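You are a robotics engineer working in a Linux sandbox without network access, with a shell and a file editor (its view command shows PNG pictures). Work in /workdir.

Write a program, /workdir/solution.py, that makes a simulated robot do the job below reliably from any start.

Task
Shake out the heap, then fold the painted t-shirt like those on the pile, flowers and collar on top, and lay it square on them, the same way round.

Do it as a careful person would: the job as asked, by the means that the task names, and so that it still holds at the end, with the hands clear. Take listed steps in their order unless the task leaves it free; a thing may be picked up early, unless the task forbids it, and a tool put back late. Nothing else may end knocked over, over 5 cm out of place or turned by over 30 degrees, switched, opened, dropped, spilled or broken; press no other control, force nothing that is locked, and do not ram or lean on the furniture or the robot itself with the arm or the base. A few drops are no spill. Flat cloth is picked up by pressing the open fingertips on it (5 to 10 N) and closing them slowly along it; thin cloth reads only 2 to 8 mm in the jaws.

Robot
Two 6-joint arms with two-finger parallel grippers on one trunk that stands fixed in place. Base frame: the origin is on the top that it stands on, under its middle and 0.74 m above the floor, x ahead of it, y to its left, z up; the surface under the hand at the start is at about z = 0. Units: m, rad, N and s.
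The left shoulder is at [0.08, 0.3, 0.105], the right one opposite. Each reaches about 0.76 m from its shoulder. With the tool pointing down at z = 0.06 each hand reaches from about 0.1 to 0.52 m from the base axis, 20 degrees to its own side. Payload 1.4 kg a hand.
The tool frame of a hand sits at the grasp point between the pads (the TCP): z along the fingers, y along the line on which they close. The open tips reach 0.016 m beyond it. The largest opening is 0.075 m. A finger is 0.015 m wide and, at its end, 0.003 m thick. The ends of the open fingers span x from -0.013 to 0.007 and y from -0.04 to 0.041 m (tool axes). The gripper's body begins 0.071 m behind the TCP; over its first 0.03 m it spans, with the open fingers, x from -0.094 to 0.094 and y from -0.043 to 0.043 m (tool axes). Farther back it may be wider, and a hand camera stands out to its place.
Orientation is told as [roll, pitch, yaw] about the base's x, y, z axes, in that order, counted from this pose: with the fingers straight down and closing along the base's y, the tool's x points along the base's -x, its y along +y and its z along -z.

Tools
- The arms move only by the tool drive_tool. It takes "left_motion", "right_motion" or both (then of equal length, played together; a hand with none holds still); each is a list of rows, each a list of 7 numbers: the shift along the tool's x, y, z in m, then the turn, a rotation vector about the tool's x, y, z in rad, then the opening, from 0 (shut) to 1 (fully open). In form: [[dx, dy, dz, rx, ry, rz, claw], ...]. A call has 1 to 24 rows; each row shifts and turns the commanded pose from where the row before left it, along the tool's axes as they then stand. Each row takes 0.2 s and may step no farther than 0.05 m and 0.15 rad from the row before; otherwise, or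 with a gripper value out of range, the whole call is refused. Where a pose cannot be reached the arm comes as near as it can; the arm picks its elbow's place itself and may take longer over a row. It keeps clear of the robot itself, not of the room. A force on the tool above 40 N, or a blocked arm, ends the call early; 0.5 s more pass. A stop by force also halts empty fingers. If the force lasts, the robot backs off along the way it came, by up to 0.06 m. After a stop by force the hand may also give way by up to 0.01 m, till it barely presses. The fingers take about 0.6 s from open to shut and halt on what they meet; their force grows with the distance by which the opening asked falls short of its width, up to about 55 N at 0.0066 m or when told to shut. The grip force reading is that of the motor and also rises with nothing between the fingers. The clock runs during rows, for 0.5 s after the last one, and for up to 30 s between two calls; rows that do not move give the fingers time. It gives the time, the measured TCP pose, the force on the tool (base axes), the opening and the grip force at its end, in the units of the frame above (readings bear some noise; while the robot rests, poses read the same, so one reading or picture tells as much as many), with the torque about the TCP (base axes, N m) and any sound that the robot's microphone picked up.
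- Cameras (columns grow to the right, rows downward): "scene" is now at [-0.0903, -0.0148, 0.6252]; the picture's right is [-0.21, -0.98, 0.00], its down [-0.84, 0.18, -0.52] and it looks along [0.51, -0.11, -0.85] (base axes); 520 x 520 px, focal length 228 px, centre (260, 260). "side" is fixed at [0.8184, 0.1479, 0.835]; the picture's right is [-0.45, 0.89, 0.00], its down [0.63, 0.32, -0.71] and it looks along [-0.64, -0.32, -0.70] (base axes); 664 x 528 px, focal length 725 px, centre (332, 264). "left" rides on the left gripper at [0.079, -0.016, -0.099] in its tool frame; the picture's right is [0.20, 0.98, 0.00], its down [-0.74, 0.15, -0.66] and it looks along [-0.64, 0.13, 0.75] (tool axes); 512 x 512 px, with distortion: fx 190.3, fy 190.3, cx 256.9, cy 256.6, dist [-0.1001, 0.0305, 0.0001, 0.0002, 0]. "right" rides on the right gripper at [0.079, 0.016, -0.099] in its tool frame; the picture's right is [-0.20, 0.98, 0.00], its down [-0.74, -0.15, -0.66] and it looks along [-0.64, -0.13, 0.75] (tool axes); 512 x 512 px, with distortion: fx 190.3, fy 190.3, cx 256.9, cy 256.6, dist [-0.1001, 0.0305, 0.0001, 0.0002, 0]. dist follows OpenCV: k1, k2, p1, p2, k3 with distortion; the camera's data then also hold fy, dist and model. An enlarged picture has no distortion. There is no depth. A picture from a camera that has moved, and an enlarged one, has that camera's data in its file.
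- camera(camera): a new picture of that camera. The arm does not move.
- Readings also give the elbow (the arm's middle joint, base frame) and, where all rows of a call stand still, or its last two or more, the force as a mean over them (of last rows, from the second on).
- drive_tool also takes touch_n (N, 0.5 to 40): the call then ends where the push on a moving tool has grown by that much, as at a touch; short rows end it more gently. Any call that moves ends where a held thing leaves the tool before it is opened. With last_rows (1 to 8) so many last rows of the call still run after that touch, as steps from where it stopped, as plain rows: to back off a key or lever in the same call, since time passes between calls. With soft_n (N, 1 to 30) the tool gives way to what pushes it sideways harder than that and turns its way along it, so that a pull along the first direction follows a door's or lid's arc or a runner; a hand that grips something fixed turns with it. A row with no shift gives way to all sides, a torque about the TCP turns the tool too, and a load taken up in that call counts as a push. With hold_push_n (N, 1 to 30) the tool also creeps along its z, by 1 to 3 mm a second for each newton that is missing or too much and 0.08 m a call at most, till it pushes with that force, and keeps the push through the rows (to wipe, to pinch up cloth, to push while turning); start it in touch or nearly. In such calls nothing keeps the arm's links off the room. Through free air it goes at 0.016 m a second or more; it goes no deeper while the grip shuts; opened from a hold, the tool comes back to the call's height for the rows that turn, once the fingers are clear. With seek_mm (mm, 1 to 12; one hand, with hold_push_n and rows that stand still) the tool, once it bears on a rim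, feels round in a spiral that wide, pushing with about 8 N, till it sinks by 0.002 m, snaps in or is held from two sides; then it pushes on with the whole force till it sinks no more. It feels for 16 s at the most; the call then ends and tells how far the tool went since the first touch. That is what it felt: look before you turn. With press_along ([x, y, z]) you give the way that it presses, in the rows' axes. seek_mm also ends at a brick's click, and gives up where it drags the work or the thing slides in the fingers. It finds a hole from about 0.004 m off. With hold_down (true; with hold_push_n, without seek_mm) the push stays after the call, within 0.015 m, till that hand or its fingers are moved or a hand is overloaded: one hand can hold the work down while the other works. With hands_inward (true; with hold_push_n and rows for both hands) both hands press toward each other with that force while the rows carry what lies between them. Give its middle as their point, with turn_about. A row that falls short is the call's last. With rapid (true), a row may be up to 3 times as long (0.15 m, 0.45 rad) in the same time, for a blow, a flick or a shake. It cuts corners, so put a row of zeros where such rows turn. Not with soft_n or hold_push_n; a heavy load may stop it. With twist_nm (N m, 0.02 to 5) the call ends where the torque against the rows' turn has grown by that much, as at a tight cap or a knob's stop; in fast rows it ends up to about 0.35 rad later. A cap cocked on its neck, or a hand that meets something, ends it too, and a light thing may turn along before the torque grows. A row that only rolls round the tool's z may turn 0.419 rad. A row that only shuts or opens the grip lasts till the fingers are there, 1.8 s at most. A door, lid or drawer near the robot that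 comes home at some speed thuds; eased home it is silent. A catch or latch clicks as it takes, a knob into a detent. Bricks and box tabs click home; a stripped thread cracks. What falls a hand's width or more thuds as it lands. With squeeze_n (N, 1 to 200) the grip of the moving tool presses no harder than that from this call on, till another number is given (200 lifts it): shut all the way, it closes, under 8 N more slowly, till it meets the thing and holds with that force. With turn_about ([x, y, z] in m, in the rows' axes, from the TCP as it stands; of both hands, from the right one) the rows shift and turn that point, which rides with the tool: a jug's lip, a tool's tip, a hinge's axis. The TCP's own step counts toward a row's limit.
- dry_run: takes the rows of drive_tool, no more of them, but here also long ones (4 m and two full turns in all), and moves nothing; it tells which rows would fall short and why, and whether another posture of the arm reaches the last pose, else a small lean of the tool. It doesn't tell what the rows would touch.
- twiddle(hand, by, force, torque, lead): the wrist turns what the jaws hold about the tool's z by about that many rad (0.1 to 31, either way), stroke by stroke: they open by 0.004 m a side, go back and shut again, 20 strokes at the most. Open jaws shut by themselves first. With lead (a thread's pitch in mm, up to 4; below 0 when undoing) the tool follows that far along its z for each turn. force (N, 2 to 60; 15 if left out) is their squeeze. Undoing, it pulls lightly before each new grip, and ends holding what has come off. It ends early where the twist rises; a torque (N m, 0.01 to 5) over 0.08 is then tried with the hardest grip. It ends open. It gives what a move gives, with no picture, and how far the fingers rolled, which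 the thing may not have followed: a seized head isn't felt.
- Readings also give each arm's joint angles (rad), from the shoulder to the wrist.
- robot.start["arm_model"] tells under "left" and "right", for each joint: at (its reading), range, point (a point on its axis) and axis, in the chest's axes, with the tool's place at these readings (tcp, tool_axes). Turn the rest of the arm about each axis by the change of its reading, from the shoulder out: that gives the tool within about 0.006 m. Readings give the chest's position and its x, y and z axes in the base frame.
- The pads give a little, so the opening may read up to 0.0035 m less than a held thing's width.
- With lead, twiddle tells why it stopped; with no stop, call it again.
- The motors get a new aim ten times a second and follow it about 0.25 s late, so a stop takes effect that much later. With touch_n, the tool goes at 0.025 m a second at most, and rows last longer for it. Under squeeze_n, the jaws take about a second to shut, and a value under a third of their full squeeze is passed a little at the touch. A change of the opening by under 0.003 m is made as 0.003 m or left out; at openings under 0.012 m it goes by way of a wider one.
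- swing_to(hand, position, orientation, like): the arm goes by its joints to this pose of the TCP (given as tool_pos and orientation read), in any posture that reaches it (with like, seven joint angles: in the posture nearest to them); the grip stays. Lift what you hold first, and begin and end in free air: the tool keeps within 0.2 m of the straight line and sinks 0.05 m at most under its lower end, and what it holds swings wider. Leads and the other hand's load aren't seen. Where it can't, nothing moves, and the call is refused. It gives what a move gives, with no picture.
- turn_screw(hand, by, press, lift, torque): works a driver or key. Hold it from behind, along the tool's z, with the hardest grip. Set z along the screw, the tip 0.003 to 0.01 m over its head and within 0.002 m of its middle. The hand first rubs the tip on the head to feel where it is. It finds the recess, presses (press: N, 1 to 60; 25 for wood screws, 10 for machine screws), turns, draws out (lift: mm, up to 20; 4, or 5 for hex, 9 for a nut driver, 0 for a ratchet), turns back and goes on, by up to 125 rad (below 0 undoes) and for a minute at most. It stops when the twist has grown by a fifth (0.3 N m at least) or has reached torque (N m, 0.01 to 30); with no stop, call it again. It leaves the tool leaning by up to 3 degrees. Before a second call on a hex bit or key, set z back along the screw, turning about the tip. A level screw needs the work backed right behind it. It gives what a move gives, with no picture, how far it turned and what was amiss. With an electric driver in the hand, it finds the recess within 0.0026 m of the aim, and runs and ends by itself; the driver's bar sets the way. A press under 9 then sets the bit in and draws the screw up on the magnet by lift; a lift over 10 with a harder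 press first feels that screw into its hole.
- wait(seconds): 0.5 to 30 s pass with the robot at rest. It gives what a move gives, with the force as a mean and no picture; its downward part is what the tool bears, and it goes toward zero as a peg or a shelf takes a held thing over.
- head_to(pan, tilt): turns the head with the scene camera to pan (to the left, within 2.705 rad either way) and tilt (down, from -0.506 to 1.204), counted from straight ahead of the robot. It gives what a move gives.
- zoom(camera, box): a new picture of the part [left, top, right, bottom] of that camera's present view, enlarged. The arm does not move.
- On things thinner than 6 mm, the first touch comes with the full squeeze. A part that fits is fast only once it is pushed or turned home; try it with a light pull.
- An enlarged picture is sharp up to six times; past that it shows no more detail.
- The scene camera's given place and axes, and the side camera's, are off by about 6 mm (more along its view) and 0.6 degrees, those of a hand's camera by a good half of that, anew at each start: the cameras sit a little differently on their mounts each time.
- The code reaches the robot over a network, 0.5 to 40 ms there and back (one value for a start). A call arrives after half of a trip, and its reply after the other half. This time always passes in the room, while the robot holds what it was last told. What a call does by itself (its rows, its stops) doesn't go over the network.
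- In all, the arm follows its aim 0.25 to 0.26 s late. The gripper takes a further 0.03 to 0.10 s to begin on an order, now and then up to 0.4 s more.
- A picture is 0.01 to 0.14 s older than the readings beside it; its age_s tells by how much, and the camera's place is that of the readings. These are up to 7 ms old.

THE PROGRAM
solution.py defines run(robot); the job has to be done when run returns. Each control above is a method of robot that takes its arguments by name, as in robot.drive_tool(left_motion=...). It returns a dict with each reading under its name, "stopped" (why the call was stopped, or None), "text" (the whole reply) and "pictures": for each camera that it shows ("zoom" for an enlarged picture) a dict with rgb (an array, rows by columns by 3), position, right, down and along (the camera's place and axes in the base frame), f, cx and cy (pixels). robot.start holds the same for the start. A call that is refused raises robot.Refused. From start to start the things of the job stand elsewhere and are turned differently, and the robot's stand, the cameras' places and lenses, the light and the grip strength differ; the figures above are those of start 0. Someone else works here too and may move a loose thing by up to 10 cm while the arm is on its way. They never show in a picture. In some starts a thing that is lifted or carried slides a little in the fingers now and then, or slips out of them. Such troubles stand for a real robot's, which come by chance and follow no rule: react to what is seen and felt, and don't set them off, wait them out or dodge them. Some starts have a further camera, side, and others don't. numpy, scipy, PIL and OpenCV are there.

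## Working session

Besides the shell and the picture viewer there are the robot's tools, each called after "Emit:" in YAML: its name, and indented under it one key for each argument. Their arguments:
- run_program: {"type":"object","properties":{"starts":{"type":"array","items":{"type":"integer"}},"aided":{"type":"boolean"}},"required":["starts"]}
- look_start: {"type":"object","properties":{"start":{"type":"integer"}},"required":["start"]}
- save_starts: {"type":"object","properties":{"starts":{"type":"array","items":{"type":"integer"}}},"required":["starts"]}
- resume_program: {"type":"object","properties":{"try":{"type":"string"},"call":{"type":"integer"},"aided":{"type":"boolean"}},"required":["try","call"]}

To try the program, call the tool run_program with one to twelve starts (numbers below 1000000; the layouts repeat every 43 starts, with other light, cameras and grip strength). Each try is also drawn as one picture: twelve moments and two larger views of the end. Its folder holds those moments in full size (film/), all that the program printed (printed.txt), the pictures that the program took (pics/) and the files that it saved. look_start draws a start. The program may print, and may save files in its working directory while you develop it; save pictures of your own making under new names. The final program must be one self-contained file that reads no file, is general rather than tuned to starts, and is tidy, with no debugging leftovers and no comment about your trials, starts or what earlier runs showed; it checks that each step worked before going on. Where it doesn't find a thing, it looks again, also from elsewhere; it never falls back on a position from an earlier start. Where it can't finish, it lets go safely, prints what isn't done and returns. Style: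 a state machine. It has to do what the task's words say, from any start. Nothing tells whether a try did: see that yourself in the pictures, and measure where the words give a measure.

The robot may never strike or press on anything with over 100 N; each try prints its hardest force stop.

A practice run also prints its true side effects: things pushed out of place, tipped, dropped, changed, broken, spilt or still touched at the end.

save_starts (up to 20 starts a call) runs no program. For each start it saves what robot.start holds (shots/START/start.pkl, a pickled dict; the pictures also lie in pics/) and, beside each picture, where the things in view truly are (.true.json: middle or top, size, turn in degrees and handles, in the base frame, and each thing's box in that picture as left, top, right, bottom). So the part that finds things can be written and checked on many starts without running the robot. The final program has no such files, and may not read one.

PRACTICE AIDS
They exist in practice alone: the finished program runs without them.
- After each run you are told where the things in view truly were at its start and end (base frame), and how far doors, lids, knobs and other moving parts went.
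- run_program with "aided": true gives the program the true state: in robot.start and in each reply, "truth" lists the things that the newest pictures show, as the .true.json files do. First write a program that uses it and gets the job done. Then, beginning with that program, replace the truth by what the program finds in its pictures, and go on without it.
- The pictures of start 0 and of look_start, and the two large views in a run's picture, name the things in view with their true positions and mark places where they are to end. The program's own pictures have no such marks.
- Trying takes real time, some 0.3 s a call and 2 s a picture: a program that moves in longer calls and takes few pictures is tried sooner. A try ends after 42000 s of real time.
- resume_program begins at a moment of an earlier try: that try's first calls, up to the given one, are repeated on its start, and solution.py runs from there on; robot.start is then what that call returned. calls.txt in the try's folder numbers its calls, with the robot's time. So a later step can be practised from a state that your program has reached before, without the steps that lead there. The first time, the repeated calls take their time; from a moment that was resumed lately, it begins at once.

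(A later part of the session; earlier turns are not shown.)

```bash
cd /workdir/dev && ls && wc -l p?.py e3.py e5.py && cat mk.sh sm.sh && cat e3.py e5.py
```

```text
a.txt
b.txt
bot.py
e1.py
e2.py
e3.py
e4.py
e5.py
e6.py
fake.py
film.py
fk.sh
fr.py
hook.py
jm.sh
ju.py
k000_relief.pkl
kin.py
last2.sh
lg.sh
lib.py
lib0.py
log.txt
m.png
m1.png
m2.png
mk.sh
mont.py
old_p3.txt
old_p3b.txt
old_p4.txt
old_p4b.txt
old_p4c.txt
old_p5_A.txt
old_p5_A2.txt
old_p5_A3.txt
old_p5_C.txt
old_p5b.txt
old_p5c.txt
ortho.py
osheet0.png
osheet1.png
osheet2.png
p1.py
p2.py
p3.py
p4.py
p5.py
r.py
rect.py
rows.py
sheet.py
sheet0.png
sheet1.png
sheet2.png
sm.sh
st.py
sub.py
t1.py
t10.py
t11.py
t12.py
t13.py
t14.py
t15.py
t16.py
t17.py
t18.py
t19.py
t2.py
t20.py
t21.py
t22.py
t23.py
t24.py
t25.py
t26.py
t27.py
t28.py
t29.py
t3.py
t30.py
t31.py
t32.py
t33.py
t34.py
t35.py
t36.py
t37.py
t38.py
t39.py
t4.py
t40.py
t41.py
t42.py
t43.py
t44.py
t45.py
t46.py
t47.py
t5.py
t50.py
t51.py
t52.py
t53.py
t54.py
t55.py
t56.py
t57.py
t58.py
t59.py
t6.py
t7.py
t8.py
t9.py
v.sh
z.py
   256 p1.py
   486 p2.py
   401 p3.py
   430 p4.py
   394 p5.py
   120 e3.py
    10 e5.py
  2097 total
#!/bin/bash
cd /workdir/dev; cat p[0-9].py hook.py "$@" > ../solution.py; python3 -m py_compile ../solution.py && echo built
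#!/bin/bash
# one line per run
for d in "$@"; do echo "== $(basename $d)"; grep -E '^(STATE|SETBACK|LOOK judge|BOX|OWN|Trace|SPAN|KEEP.*judge|NOT|CHECK)' $d/log.txt | sed -E 's/ call.*//; s/^STATE //; s/LOOK judge ([0-9.]*) area ([0-9.]*).*/[\1]/; s/^SPAN ([0-9.]*).*/sp\1/; s/^KEEP k0*([0-9]*)_judge ([0-9]*)/k\1@\2/' | grep -v '^judge' | tr '\n' ' '; echo; done
def _mark(im,g,lie):
    P=lambda c:np.round(g.cell(c)[...,::-1]).astype(np.int32)
    for p in P(lie.placed(lie.fit,lie.RIM)): cv2.circle(im,tuple(p.tolist()),1,(255,255,0),-1)
def _plain(o,skip): return {k:v for k,v in vars(o).items() if k not in skip}
class Dev(Job):
    def __init__(s,robot):
        s.robot=robot;super().__init__(robot);s.state='start'
    @classmethod
    def resumed(cls,robot,run,pkl):
        c=pickle.load(open(f'/workdir/runs/{run}/cal.pkl','rb'));d=pickle.load(open(f'/workdir/runs/{run}/{pkl}.pkl','rb'));pickle.dump(c,open('cal.pkl','wb'))
        def init(e,robot):
            e.robot=robot;e.error,e.table_blue,e.whole=c['err'],c['tb'],c['whole'];r=c['room'];e.room=Room(r['normals'],r['offsets'],r['walled'])
            if not c.get('v2'): e.error=(e.error.reshape(2,3)@camera_axes(e.whole)).ravel()
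        Eye.__init__=init
        if 'arms' in d: robot.start=dict(d['arms']['reply'])
        s=cls(robot);robot.n=d['n'];s.arms.error=c['aerr'];s.pile=Pile.__new__(Pile);vars(s.pile).update(d['pile']);s.pile.eye=s.eye;s.room.pile=s.pile;s.pile.covered=False
        if 'arms' in d: vars(s.arms).update(d['arms']);vars(s).update(d['job'])
        else:
            for h in HANDS: s.arms.rests[h]=s.arms.pose(h);s.arms.jaw[h]=0.04
        if 'gauge' in c: s.gauge=Gauge.__new__(Gauge);vars(s.gauge).update(c['gauge'],eye=s.eye,pile=s.pile)
        return s
    def regauge(s):
        if not s.gauge:
            s.gauge=Gauge(s.eye,s.pile);c=pickle.load(open('cal.pkl','rb'));c['gauge']=_plain(s.gauge,['eye','pile']);pickle.dump(c,open('cal.pkl','wb'))
    def relief(s,pts,yellow):
        G=Grid((-0.16,0.16),(-0.16,0.16),0.002);o=np.argsort(pts[:,2]);k=np.round(G.cell(pts[o])).astype(int).clip(0,G.shape[0]-1)
        h=np.zeros(G.shape);h[k[:,0],k[:,1]]=pts[o,2];h=np.where(h>0,h,cv2.dilate(h,np.ones((3,3))))
        im=cv2.applyColorMap(((h-0.02)/0.09*255).clip(0,255).astype('u1'),cv2.COLORMAP_TURBO)[...,::-1]*(h>0)[...,None]
        y=k[yellow[o]];im[y[:,0],y[:,1]]=255;im=cv2.resize(im,None,fx=3,fy=3,interpolation=0)
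        Q=lambda c:np.round(3*G.cell((np.array(c)[...,:2]-s.pile.middle)@s.pile.axes)[...,::-1]+1).astype('i4');t=s.robot.shirt()
        if t:
            T=sorted([x for x in s.robot.truth if x['name'].startswith('folded')],key=lambda x:-x['centre'][2])[0]
            cv2.polylines(im,[Q(np.array(T['centre'][:2])+spun(np.array([[1,1],[1,-1],[-1,-1],[-1,1]])*[.0945,.1145],np.radians(np.array(T['yaw']))))],True,(255,255,255),1)
            for q in t['corners']+[t['neck']]: cv2.circle(im,Q(q).tolist(),4,(255,0,255),-1)
            for q in t['own_corners']: cv2.circle(im,Q(q).tolist(),4,(0,0,0),1)
        keep('relief',im);pickle.dump((pts,yellow,s.robot.truth,_plain(s.pile,['eye']),s.G),open(f'k{_count[0]:03d}_relief.pkl','wb'))
    def look(s):
        g=super().look();t=s.robot.shirt()
        im=g.view.rgb.copy();P=lambda c:tuple(s.grid.cell(c)[::-1].astype(int).tolist())
        for c,d,_ in g.corners: cv2.circle(im,P(c),7,(255,0,255),1)
        cv2.drawContours(im,cv2.findContours(s.pile.mask(s.grid).astype('u1'),0,1)[0],-1,(0,255,0),1)
        txt=''
        if s.state=='judge' and s.grid.area(g.mask)>0.05:
            lie=Lie(g);_mark(im,s.grid,lie);txt=f'{lie.misfit*1000:.1f}'
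        if t:
            for i,c in enumerate(t['own_corners']+[t['neck']]): cv2.circle(im,P(c),3,[(255,0,0),(255,0,0),(0,255,0),(0,255,0),(255,255,255)][i],-1)
            print('TRUTH',t['own_corners'],t['neck'],t['lies_open'],t['top_z'])
        print('LOOK',s.state,txt,'area',round(s.grid.area(g.mask),3),'pile',s.pile.middle,round(np.degrees(s.pile.angle)))
        im=im[70:440,110:530].copy();cv2.putText(im,f's{START} {txt}',(290,16),0,0.55,(200,0,0),2)
        s.save(im,g.view.picture)
        return g
    def save(s,im,pic):
        keep(s.state,im,dict(pic=pic,truth=s.robot.truth,pile=_plain(s.pile,['eye']),n=s.robot.n,
            arms=dict(_plain(s.arms,['robot','room','reach']),reply={k:v for k,v in s.arms.reply.items() if k!='pictures'}),job={k:v for k,v in vars(s).items() if k in('collar','folds','holds','holding','tugs')}))
    def survey(s):
        out=super().survey();eye,arms=s.eye,s.arms
        pickle.dump(dict(err=eye.error,aerr=arms.error,tb=eye.table_blue,room=_plain(eye.room,['pile']),whole=eye.whole,pile=_plain(s.pile,['eye']),v2=True,gauge=_plain(s.gauge,['eye','pile'])),open('cal.pkl','wb'))
        return out
    def site(s,*a):
        t=time.process_time();o=super().site(*a);print('SITE',list(a[0]),o[0].origin,np.degrees(o[0].angle).round(),round(o[1],2),'cpu',round(time.process_time()-t,2));return o
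    def snap(s,name='hang'):
        keep(name,s.robot.camera(camera='scene')['pictures']['scene']['rgb'][:400,60:460])
    def shake(s,*a):
        super().shake(*a)
        if len(s.holding)==2 and SNAP: s.snap()
    def tauten(s,g,*a):
        o=super().tauten(g,*a);print('SPAN',round(o+norm(g['left'][0]-g['right'][0]),3),[attitude(h,*g[h][:2]).round(1).tolist() for h in HANDS],'w',[s.arms.width(h) for h in HANDS]);return o
    def judge(s):
        o=super().judge()
        if s.folds>=2: b=s.box;print('BOX',b.frame.origin,np.degrees(b.frame.angle).round(),np.round([2*b.width,2*b.length,b.fill,b.bulge],3))
        return o
    def hanging(s):
        p=np.mean([s.arms.pose(h)[0] for h in s.holding],0)
        keep('carry',s.eye.close_up([p+[x,y,z] for x in(-.15,.15) for y in(-.15,.15) for z in(0.03,-0.3)])['rgb'])
    def inspect(s):
        s.arms.park();pic=s.eye.view(s.pile.middle,0.22).picture;t=s.robot.shirt()
        if t:
            P=sorted([x for x in s.robot.truth if x['name'].startswith('folded')],key=lambda x:-x['centre'][2])[0];A=turn(2,np.radians(P['yaw']))[:2,:2]
            o=lambda c:(1000*np.r_[(np.array(c[:2])-P['centre'][:2])@A,c[2]]).round().astype(int).tolist()
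            print('FINAL',t);print('OWN corners',[o(c) for c in t['corners']],'neck',o(t['neck']),'hem,cuffs',[o(c) for c in t['own_corners']],'top',t['top_z'],'est',o([*s.pile.middle,0]))
        s.save(pic['rgb'],pic);G=s.gauge.pictures();s.gauge.pictures=lambda:G;m=s.gauge.measure();del s.gauge.pictures;s.G=G;s.relief(*m);s.gauge.measure=lambda:m
        try: o=super().inspect()
        finally: del s.gauge.measure
        v=s.verdict;print('CHECK flanks',(v.flanks*1000).round().tolist(),'off',(v.offsets*1000).round(),'bulge',(v.bulges*1000).round(),np.round(list(v.measures.values()),1),'OK' if o is None else 'REDO')
        return o
    def pinch(s,grips,*a,**k):
        print('PINCH',{h:(p[:2],attitude(h,p,R).round(2)) for h,(p,R) in grips.items()});super().pinch(grips,*a,**k)
        if s.state in CAMS: s.cams()
    def cams(s):
        keep('cams',np.hstack([s.robot.camera(camera=h)['pictures'][h]['rgb'][100:400,160:360] for h in HANDS]))
    def release(s,*h,**k):
        if s.state in CAMS: s.cams()
        super().release(*h,**k)
_plan,_best,_play=Arms.plan,Arms.choose,Arms.play
_faults=[]
def _logged(s,legs,*a):
    out=_plan(s,legs,*a);_faults.append((round(float(out[2]),3),{h:w[-1][0].round(2) for h,w in out[0].items()}))
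    return out
def _moved(s,routes,**k):
    _faults.clear()
    try: return _best(s,routes,**k)
    finally:
        if _faults[-1][0]>0.004: print('  faults',[f for f,_ in _faults],_faults[0][1])
def _played(s,ways,*a):
    _play(s,ways,*a);print('  [lag',*[(1000*(s.aim(h)[0]-s.pose(h)[0])).round() for h in ways],'tip',*[s.pose(h)[0] for h in ways],0)
Arms.plan,Arms.choose,Arms.play=_logged,_moved,_played
SNAP=True;CAMS=()
def drive(job,state,steps,until=()):
    import traceback
    for _ in range(steps):
        if state is None or state.__name__ in until: break
        job.state=state.__name__;print('STATE',job.state,'call',job.robot.n,'t',job.robot.clock,'wall',round(time.time()-job.robot.t0))
        try: state=state()
        except Setback as e:
            print('SETBACK',e);job.failed.append(state);state=job.recover if job.failed.count(state)<8 else None
        except Exception:
            print(traceback.format_exc());break
        if time.time()-job.robot.t0>WALL and job.state=='judge' and state.__name__ not in LATE: break
WALL=6000;LATE=('fold_half','stack','inspect')
RUN=int((re.findall(r'(\d+)_start',os.getcwd()) or [0])[-1])
SNAP=False;WALL=4200
JAW,LEVEL=((0.04,0.032),(0.03,0.03))[START%2]
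class X(Dev):
    def judge(s):
        o=super().judge()
        if s.folds>1 and o!=s.inspect: keep('top',s.eye.view(s.sight.middle,0.24 if s.folds<3 else 0.17).picture['rgb'])
        return o
def run(robot):
    job=X(Spy(robot))
    drive(job,job.survey,70)
```

```bash
cd /workdir/dev && cat p5.py
```

```text
# ----------------------------------------------------------------- the job

class Job(Bench):
    """The state machine: each state is a method that gives the next one."""
    MOST_STEPS = 150
    WIDTH = 0.19
    SLEEVE = (0.2, -0.045)
    # The outline of the shirt once it is laid down by a corner of its hem (y below 0) and the cuff across from that.
    DIAGONAL = np.array([(0.02, 0.25), (0.02, 0.08), (0.02, -0.08), (0.02, -0.25), (0.11, -0.2), (0.21, -0.14), (0.3, -0.125),
                         (0.29, 0.0), (0.26, 0.09), (0.19, 0.17), (0.11, 0.22), (0.16, 0.08), (0.16, -0.07)])
    # Out, down and back over the fold: distance ahead and height of the shoulder and of the hem's corner, and their span.
    FLING = np.array([(0.12, 0.455, 0.12, 0.385, 0.394), (0.285, 0.43, 0.235, 0.38, 0.392), (0.265, 0.35, 0.22, 0.33, 0.395),
                      (0.08, 0.194, 0.07, 0.19, 0.4), (-0.03, 0.107, -0.035, 0.11, 0.395), (-0.105, 0.044, -0.11, 0.045, 0.38),
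                      (-0.075, 0.049, -0.08, 0.05, 0.375), (-0.04, 0.02, -0.045, 0.02, 0.375)])

    def __init__(self, robot):
        super().__init__(robot)
        self.folds, self.collar, self.holds = 0, None, {}
        self.tried, self.known, self.tugs = [], False, 0
        self.failed, self.undone = [], "the shirt is not folded"

    def run(self):
        """Go from state to state till the shirt lies neatly on the pile, or trying on makes no sense."""
        state = self.survey
        for _ in range(self.MOST_STEPS):
            try:
                state = state()
            except Exception as trouble:
                print(f"{state.__name__}: {trouble}")
                self.failed.append(state)
                state = self.recover if self.failed.count(state) < 8 else None
            if state is None:
                break
        if self.undone:
            for last_step in (self.put_down, self.arms.park):
                with suppress(Setback, self.arms.robot.Refused):
                    last_step()
            print("Not done:", self.undone)

    def rest_clear_of(self, points):
        for hand in HANDS:
            self.arms.find_rest(hand, self.eye, points)
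        self.arms.park()

    def survey(self):
        """Take the arms out of the way, find the errors of arms and camera, and find the pile."""
        cloth = np.zeros(self.grid.shape, bool)
        for _ in range(3):
            cloth |= self.eye.view().cloth & (self.room.inside(self.grid.xy) > 0)
            self.rest_clear_of(at(self.grid.xy[morph(cloth, cv2.MORPH_DILATE, 12)][::150], 0.02))
        calibrate(self.arms, self.eye)
        self.pile = self.room.pile = Pile(self.eye, self.eye.view())
        self.rest_clear_of(self.pile.points())
        self.gauge = Gauge(self.eye, self.pile)
        return self.judge

    def recover(self):
        self.put_down()
        return self.judge if self.gauge else self.search

    def search(self):
        """Turn the head and move the arms, to see the table from elsewhere."""
        self.failed.append(self.search)
        count = self.failed.count(self.search)
        if count > 4:
            return None
        self.eye.face(0.15 * count * (-1) ** count)
        hiding = [self.eye.onto_table(self.arms.balls(hand)[7:]) for hand in HANDS]
        self.rest_clear_of(np.vstack([at(np.vstack(hiding), 0), *([self.pile.points()] if self.pile else [])]))
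        return self.judge if self.gauge else self.survey

    def judge(self):
        """Look how the shirt lies and choose what to do with it; the last fold begun may or may not have been made."""
        self.arms.park()
        try:
            self.sight = sight = self.look()
        except Setback:
            return self.search if self.inspect in self.failed else self.inspect
        area = self.grid.area(sight.mask)
        if self.pile.covered and area < 0.025 and self.inspect not in self.failed:
            return self.inspect
        self.lie = lie = Lie(sight)
        self.known = self.folds < 2 and lie.misfit < (0.01 if area > 0.085 else 0.0075)
        if self.folds >= 2:
            self.box = (Box, Packet)[self.folds - 2](self.eye.at_height(sight.rim, 0.011 * (self.folds - 1)), self.collar)
            self.collar = self.box.collar
        choices = ((self.stack, self.folds == 3 and self.box.fits(0.185, 0.27)),
                   (self.fold_half, self.folds == 2 and self.box.fits(0.39, 0.46)),
                   (self.fold_side, self.folds in (1, 2) and lie.misfit < 0.0045 and lie.side_fold() is not None),
                   (self.spread, self.known))
        return self.first_of(*(state for state, fits in choices if fits), *[self.rehang] * int(self.known))

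    def first_of(self, *states):
        """The first of the states that has not failed too often; else the shirt is shaken out anew."""
        return next((state for state in states if self.failed.count(state) < 3), self.take_corner)

    @property
    def hem_hand(self):
        """The hand on whose side the hem must lie for the folded shirt to face as those on the pile do."""
        return "right" if self.pile.axes[1, 1] < 0 else "left"

    @property
    def deeper(self):
        """How much farther from its edge the cloth is pinched after failures."""
        return 0.006 * min(len(self.failed), 2)

    def laid(self, folds=0):
        self.release(*HANDS)
        self.folds, self.failed = folds, []
        return self.judge

    # Shaking out: the lowest point of hanging cloth is one of its corners.

    def pinch_corner(self, corners, hand):
        """Pinch the first of the corners that the hand can take, if any; a corner is a point and the way inward from it."""
        for point, inward in corners:
            choices = self.grips({hand: (point, across(inward))})
            grips, cost = min(choices, key=lambda choice: choice[1] + choice[0][hand].axes[:2, 0] @ inward)
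            if cost < 5:
                self.tried.append(point[:2])
                self.holds[hand] = grips[hand].axes, inward
                self.pinch(grips)
                return True
        return False

    def take_first(self, *rounds):
        """Pinch a corner from the first round of each hand's corners that allows it, with the hand that can best lay the shirt out."""
        self.folds, plans = 0, {hand: self.plan_trail(hand) for hand in HANDS}
        for corners in rounds:
            for hand in sorted(HANDS, key=lambda hand: plans[hand][2] + self.room.hemmed_in[hand]):
                if self.pinch_corner(corners[hand], hand):
                    self.trail = hand, *plans[hand][:2]
                    return self.shake_out
        raise Setback("no corner of the shirt is in reach")

    def take_corner(self):
        """Pinch a corner of the shirt on the table: a far and sharp one, a new one, and if it can be told one that suits the hand."""
        sight, lie = self.sight, self.lie

        def rank(corner):
            return 2 * corner[2] - norm(corner[0] - sight.middle) + sum(norm(corner[0] - old) < 0.05 for old in self.tried[-3:])

        def suiting(hand):
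            wanted = lie.placed(lie.fit, np.array(lie.SPOTS["hem" if hand == self.hem_hand else "cuff"]) * [[1, 1], [-1, 1]])
            return [corner for corner in corners if self.known and self.take_corner not in self.failed and norm(wanted - corner[0][:2]).min() < 0.06]

        corners = [(at(self.eye.at_height(point, 0.015) + (0.025 + self.deeper) * inward, 0), inward) for point, inward, _ in sorted(sight.corners, key=rank)]
        return self.take_first({hand: suiting(hand) for hand in HANDS}, dict.fromkeys(HANDS, corners), dict.fromkeys(HANDS, [(at(sight.middle, 0), heading(0.0))]))

    def take_off(self):
        """Pinch the shirt that lies amiss on the pile."""
        corners = sorted(self.verdict.holds(), key=lambda corner: sum(norm(corner[0][:2] - old) < 0.03 for old in self.tried[-3:]))
        return self.take_first(dict.fromkeys(HANDS, corners))

    def plan_trail(self, hand):
        """A way for one hand to lay the hanging shirt's tail where the other can pinch it; its site and cost."""
        way = np.linspace([0.08, 0.0, 0.53], [-0.37, 0.0, 0.2], 4)
        tail = np.array([[0.0, 0.0, 0.0], [-0.1, 0.07, 0.0], [-0.1, -0.07, 0.0], [-0.2, 0.06, 0.0], [-0.2, -0.06, 0.0], [-0.28, 0.0, 0.0]])
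        site, cost = self.site({hand: way}, tail, np.arange(-50, 51, 10) - 90 * SIDE[hand], {OTHER[hand]: tail[:3]})
        return {hand: site(way)}, site, cost

    def shake_out(self):
        """Hang the shirt from one hand, shake it, lay its tail on the table and pinch that with the other."""
        hand, ways, site = self.trail
        self.undone = "the shirt is not folded"
        self.hoist(ways)
        self.shake(at(-heading(site.angle), 0), 3)
        self.arms.move(*self.along(ways, 0.07)[1:])
        self.check_hold()
        corners = sorted((corner for corner in self.look().corners if norm(corner[0] - site.origin) < 0.3),
                         key=lambda corner: 0.1 * corner[2] - corner[0] @ heading(site.angle))
        if not self.pinch_corner([(at(point + 0.02 * inward, 0), inward) for point, inward, _ in corners[:2]], OTHER[hand]):
            raise Setback("the shirt's tail is out of reach")
        return self.lay_across

    def rehang(self):
        """Take a corner of the hem in the hand that is to hold it, and the cuff across from it in the other."""
        for side in (1, -1):
            spots = {self.hem_hand: self.spot("hem", -side), OTHER[self.hem_hand]: self.spot("cuff", side)}
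            if all(spots.values()):
                grips, cost = self.grips(spots)[0]
                if cost < 5:
                    self.folds, self.holds = 0, {hand: (grips[hand].axes, -across(spots[hand][1])) for hand in HANDS}
                    self.pinch(grips)
                    return self.lay_across
        return self.take_corner

    def go_slung(self, ways):
        """Take the cloth that both hands hold to the first points of the ways; gives the goals along them."""
        goals, _ = self.arms.attitudes(*self.slung({hand: self.arms.aim(hand) for hand in HANDS}, self.holds, ways))
        self.arms.move(*through(goals[:3], 0.07))
        self.check_hold()
        return goals[2:]

    def lay_across(self):
        """Hang the shirt taut between both hands, shake it and lay it down."""
        def level(span):
            return {hand: np.array([[0.0, SIDE[hand] * span / 2, 0.14]]) for hand in HANDS}

        site, _ = self.site(level(0.5), [(x, y, 0) for x in (-0.08, 0.08) for y in (-0.2, 0, 0.2)], np.arange(-40, 41, 10), {})
        span = float(np.clip(norm(self.arms.pose("left")[0] - self.arms.pose("right")[0]), 0.3, 0.42))
        span += self.tauten(self.go_slung(site.ways(level(span)))[0], 0.5, 0.06)
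        height = np.interp(span, [0.35, 0.47], [0.47, 0.35])
        hem_hand = self.hem_hand
        ways = {hand: np.linspace([height - 0.02, SIDE[hand] * span / 2, height], [0.0, SIDE[hand] * span / 2, 0.04 + 0.03 * (hand != hem_hand)], 4)
                for hand in HANDS}
        later = {hem_hand: ways[hem_hand][-1] * [0, 1, 0] - [[0, 0, 0], [0.02, 0, 0]], OTHER[hem_hand]: np.array([[0.28, 0.0, 0.0]])}
        site, _ = self.site(ways, at(self.DIAGONAL * [1, -SIDE[hem_hand]], 0), np.arange(-80, 81, 4), later)
        goals = self.go_slung(site.ways(ways))
        self.shake(at(-heading(site.angle), 0), 2)
        self.arms.move(*through(goals[1:], 0.06))
        self.check_hold()
        self.tried += [point[:2] for point, _, _ in goals[-1].values()]
        return self.laid()

    # Spreading and folding

    def spot(self, name, side):
        """Where and how to pinch a point of the pattern, or None if it does not lie free."""
        lie, sight = self.lie, self.sight
        own = np.array(lie.SPOTS[name]) * [side, 1]
        if not lie.lies_free(own):
            return None
        point, inner = lie.placed(lie.fit, np.array([own, own + 0.01 * np.array(lie.INWARD[name]) * [side, 1]]))
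        if name == "shoulder":
            inward = unit(inner - point)
            return at(sight.rim[norm(sight.rim - point).argmin()] + (0.016 + self.deeper) * inward, 0), across(inward)
        tip, inward, _ = min(sight.corners, key=lambda corner: norm(corner[0] - point))
        return (at(tip + (0.02 + self.deeper) * inward, 0), across(inward)) if norm(tip - point) < 0.05 else None

    def spread(self):
        """Hang the shirt by one side and fling it down; if it comes to lie on its face, fold that side over too."""
        lie, hem_hand, options = self.lie, self.hem_hand, []
        for side in (1, -1):
            spots = self.spot("hem", side), self.spot("shoulder", side)
            if not all(spots):
                continue
            inward = np.diff(lie.placed(lie.fit, np.array([[0.08 * side, -0.1], [0.07 * side, -0.1]])), axis=0)[0]
            doubled = lie.turned_over(np.array([0.24 * side, -0.1])) != lie.turned_over(np.array([0.08 * side, -0.1]))
            choices = self.grips({hem_hand: spots[0], OTHER[hem_hand]: spots[1]})
            grips, cost = choices[0]
            edge = unit((grips["left"].point - grips["right"].point)[:2])
            flips = across(inward) @ edge < 0 and not doubled
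            if cost < 6:
                options.append((0.3 * cost - 1.5 * flips + doubled, choices, edge, flips))
        if not options:
            return self.first_of(self.rehang)
        _, choices, edge, flips = min(options, key=lambda option: option[0])
        ways, site = self.plan_spread(hem_hand)
        _, grips, goals = self.best_course(choices, lambda grips: self.slung(
            {hand: (point + 0.025 * UP, axes) for hand, (point, axes) in grips.items()},
            {hand: (grip.axes, -SIDE[hand] * edge) for hand, grip in grips.items()}, ways))
        self.folds = 0
        self.pinch(grips)
        self.arms.move(*through(goals[:2], 0.07))
        goals, extra = goals[2:], self.tauten(goals[2], 0.42, 0.02)
        self.shake(at(heading(site.angle), 0), 1)
        chest = np.mgrid[-0.08:0.08:0.008, -0.08:0.08:0.008].reshape(2, -1).T
        hem, top = ways[hem_hand][0], ways[OTHER[hem_hand]][0]
        folding = flips and self.eye.sees_flowers(top + (chest[:, :1] + 0.11) * unit(hem - top) + (chest[:, 1:] - 0.15) * UP)
        courses = [self.widened(goals, share * extra) for share in (1, 0.5, 0)]
        self.arms.move_best([*through(each[1:-3], 0.13), *through(each[-3:-2], 0.06)] for each in courses)
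        if folding:
            self.arms.move_best(through(each[-2:]) for each in courses)
        self.check_hold()
        return self.laid(int(folding))

    def plan_spread(self, hem_hand):
        """The hands' ways out, down and back over the fold, at a site that also suits the later folds."""
        top = -SIDE[hem_hand]
        top_x, top_z, hem_x, hem_z, span = self.FLING.T
        ways = {hem_hand: np.c_[hem_x, (-0.014 - span / 2) * top, hem_z], OTHER[hem_hand]: np.c_[top_x, (span / 2 - 0.014) * top, top_z]}
        cloth = np.array([(-0.1, 0.2), (-0.1, 0), (-0.1, -0.215), (0.03, -0.215), (0.16, -0.215), (0.16, -0.14), (0.16, -0.07),
                          (0.16, 0.0), (0.2, 0.04), (0.24, 0.11), (0.15, 0.18), (0.03, 0.215), (-0.08, -0.26), (0.08, -0.26)]) * [1, top]
        ends = [[0.0, 0.21 * top, 0.0], [0.0, -0.225 * top, 0.0]]
        later = {hem_hand: np.array([[0.14, -0.175 * top, 0], *ends]), OTHER[hem_hand]: np.array([[0.195, 0.14 * top, 0], *ends])}

        haul = Haul(self)

        def trouble(site):
            def pinching(x, y, closing, slack):
                spots = [(site([side * x, y * top, 0]), spun(np.array([side * closing, top]), site.angle)) for side in (1, -1)]
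                return np.minimum(*[self.rough_costs(each, slack) for each in self.either_way(*spots)])

            folded = at(site([0.0, -0.14 * top, 0.0]), site.angle + np.pi * (top > 0))
            return 0.5 * (pinching(0.065, 0.18, 0.0, 0.9) + pinching(0.066, -0.25, 0.0, 3.0) + pinching(0.07, -0.04, 0.0, 0.9) + haul.trouble(folded))

        site, _ = self.site(ways, at(cloth, 0), np.arange(-60, 91, 5), later, trouble)
        return site.ways(ways), site

    def within(self, point, height, inset=0.021):
        """The nearest place at which both fingertips stand on the shirt, whose edge lies at a height."""
        places = self.grid.xy[self.grid.depth(self.grid.fill(self.eye.at_height(self.sight.rim, height))) >= inset]
        return at(places[norm(places - point[:2]).argmin()], 0)

    def fold_side(self):
        """Fold the second side over by its hem and its sleeve, a little farther at the hem, which is to lie hidden."""
        lie = self.lie
        side, outward = -lie.side_fold(), -heading(lie.fit[3])
        shirt, self.collar = Site(lie.fit[:2], lie.fit[2]), side * across(outward)
        line = 0.75 * self.WIDTH + (outward @ lie.unfolded(np.array([0.0, -0.1])) - lie.fit[4]) / 2
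        hem, sleeve = (self.within(shirt([x * side, y, 0]), 0.003) for x, y in ((0.18, -0.44), self.SLEEVE))

        def target(point):
            along = (point - (hem + sleeve) / 2)[:2] @ self.collar
            return point + at(2 * (line - 0.009 + 0.04 * along - point[:2] @ outward) * outward + 0.04 * along * self.collar, 0)

        self.folds = 2
        self.fold(self.grips(*self.either_way((hem, outward), (sleeve, outward)), slack=0.9), target, 0.036)
        return self.judge

    def fold_half(self):
        """Fold the collar down over the hem by the shoulders, with the flaps that lie on them.

        Cloth beyond the fingers would stay curled back, so they pinch as near the corners as both their tips allow.
        """
        box, frame = self.box, self.box.frame
        level, line = box.length - LEVEL - self.deeper, box.length - 0.01 - self.pile.size[1]
        x, y = frame.own(self.eye.at_height(self.sight.rim, 0.012)).T
        edges = np.percentile(x[np.abs(y - level + 0.01) < 0.02], [25, 75])

        def cornered(grip):
            far = int(frame.own(grip.point)[0] > edges.mean())
            inset = 0.009 + self.deeper + np.abs(spun(grip.axes[:2, 1], -frame.angle)) @ [JAW / 2, 0.0075]
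            return Grip(frame([edges[far] + (1 - 2 * far) * inset, level, 0]), grip.axes)

        def target(point):
            x, y = frame.own(point)
            return frame([1.06 * x, 2 * line - y, 0.01])

        spots = [(frame([edge - 0.022 * side, level, 0]), spun(self.collar, np.array(0.25 * side))) for edge, side in zip(edges, (-1, 1))]
        choices = self.grips(*self.either_way(*spots), slack=0.9)
        self.fold([({hand: cornered(grip) for hand, grip in grips.items()}, cost) for grips, cost in choices], target, 0.06, JAW)
        self.folds, self.collar = 3, -self.collar
        return self.judge

    def stack(self):
        """Draw the folded shirt by the ends of its fold onto the pile, or first to where the hands can change sides."""
        box, haul = self.box, Haul(self)
        length = self.pile.size[1] / 2
        frame = Site(box.frame([0, length - box.length, 0])[:2], box.frame.angle)
        choices = {side: self.grips({hand: (frame([side * SIDE[hand] * (box.width - 0.022), 0.018 + self.deeper - length, 0]), -self.collar)
                                     for hand in HANDS}, slack=0.9) for side in (1, -1)}

        def course(grips):
            ways, poses, heights = {}, route.poses, route.heights
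            for hand, grip in grips.items():
                held = at(frame.own(self.anchor(grip, self.collar)), 0) * [1.04, 1, 1] - [0, 0.02, 0]
                ways[hand] = np.vstack([at(grip.point, heights[0]), haul.tips(hand, at(Site(poses[1:, :2], poses[1:, 2])(held), heights[1:]))])
            return ways, {hand: turn(2, poses[:, 2] - poses[0, 2]) @ grip.axes for hand, grip in grips.items()}

        plans = []
        for route in haul.routes(np.r_[frame.origin, frame.angle], {side: each[0][1] for side, each in choices.items()}):
            if any(plan[0] < route.cost + 3 for plan in plans):
                break
            with suppress(Setback):
                cost, grips, goals = self.best_course(choices[route.side], course)
                plans.append((route.cost + cost / 2, route, grips, goals))
        if not plans:
            raise Setback("there is no way onto the pile")
        _, route, grips, goals = min(plans, key=lambda plan: plan[0])
        self.pinch(grips)
        self.arms.move(*through(goals[:-3]))
        self.check_hold()
        self.arms.move_true(through(goals[-3:-2]))
        self.arms.move_true(through(goals[-2:]))
        self.collar = across(heading(route.poses[-1, 2]))
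        self.release(*HANDS)
        self.tugs = 0
        return self.inspect if route.ends_on_pile else self.judge

    def inspect(self):
        """Measure the shirt on the pile, and unless it lies neatly, put it straight or take it off again."""
        self.arms.park()
        self.verdict = Verdict(self.pile, *self.gauge.measure())
        flaws = self.verdict.flaws()
        self.undone = flaws and "the shirt is on the pile, but " + ", ".join(flaws)
        if not flaws:
            return None
        return self.tug if self.tugs < 3 and self.verdict.remedy() else self.take_off

    def tug(self):
        """Draw an end of the shirt that lies askew on the pile sideways into place."""
        self.tugs += 1
        point, shift = self.verdict.remedy()
        grips, cost = self.grips(*({hand: (point, self.pile.axes[:, 1])} for hand in HANDS), slack=0.9)[0]
        if cost > 12:
            raise Setback("the shirt's edge is out of reach")
        self.pinch(grips, 0.03)
        self.arms.move_true(through([dict.fromkeys(grips, (point + 1.15 * shift + rise * UP, None, None)) for rise in (0.035, 0.02)], 0.02))
        self.release(*grips)
        return self.inspect
```

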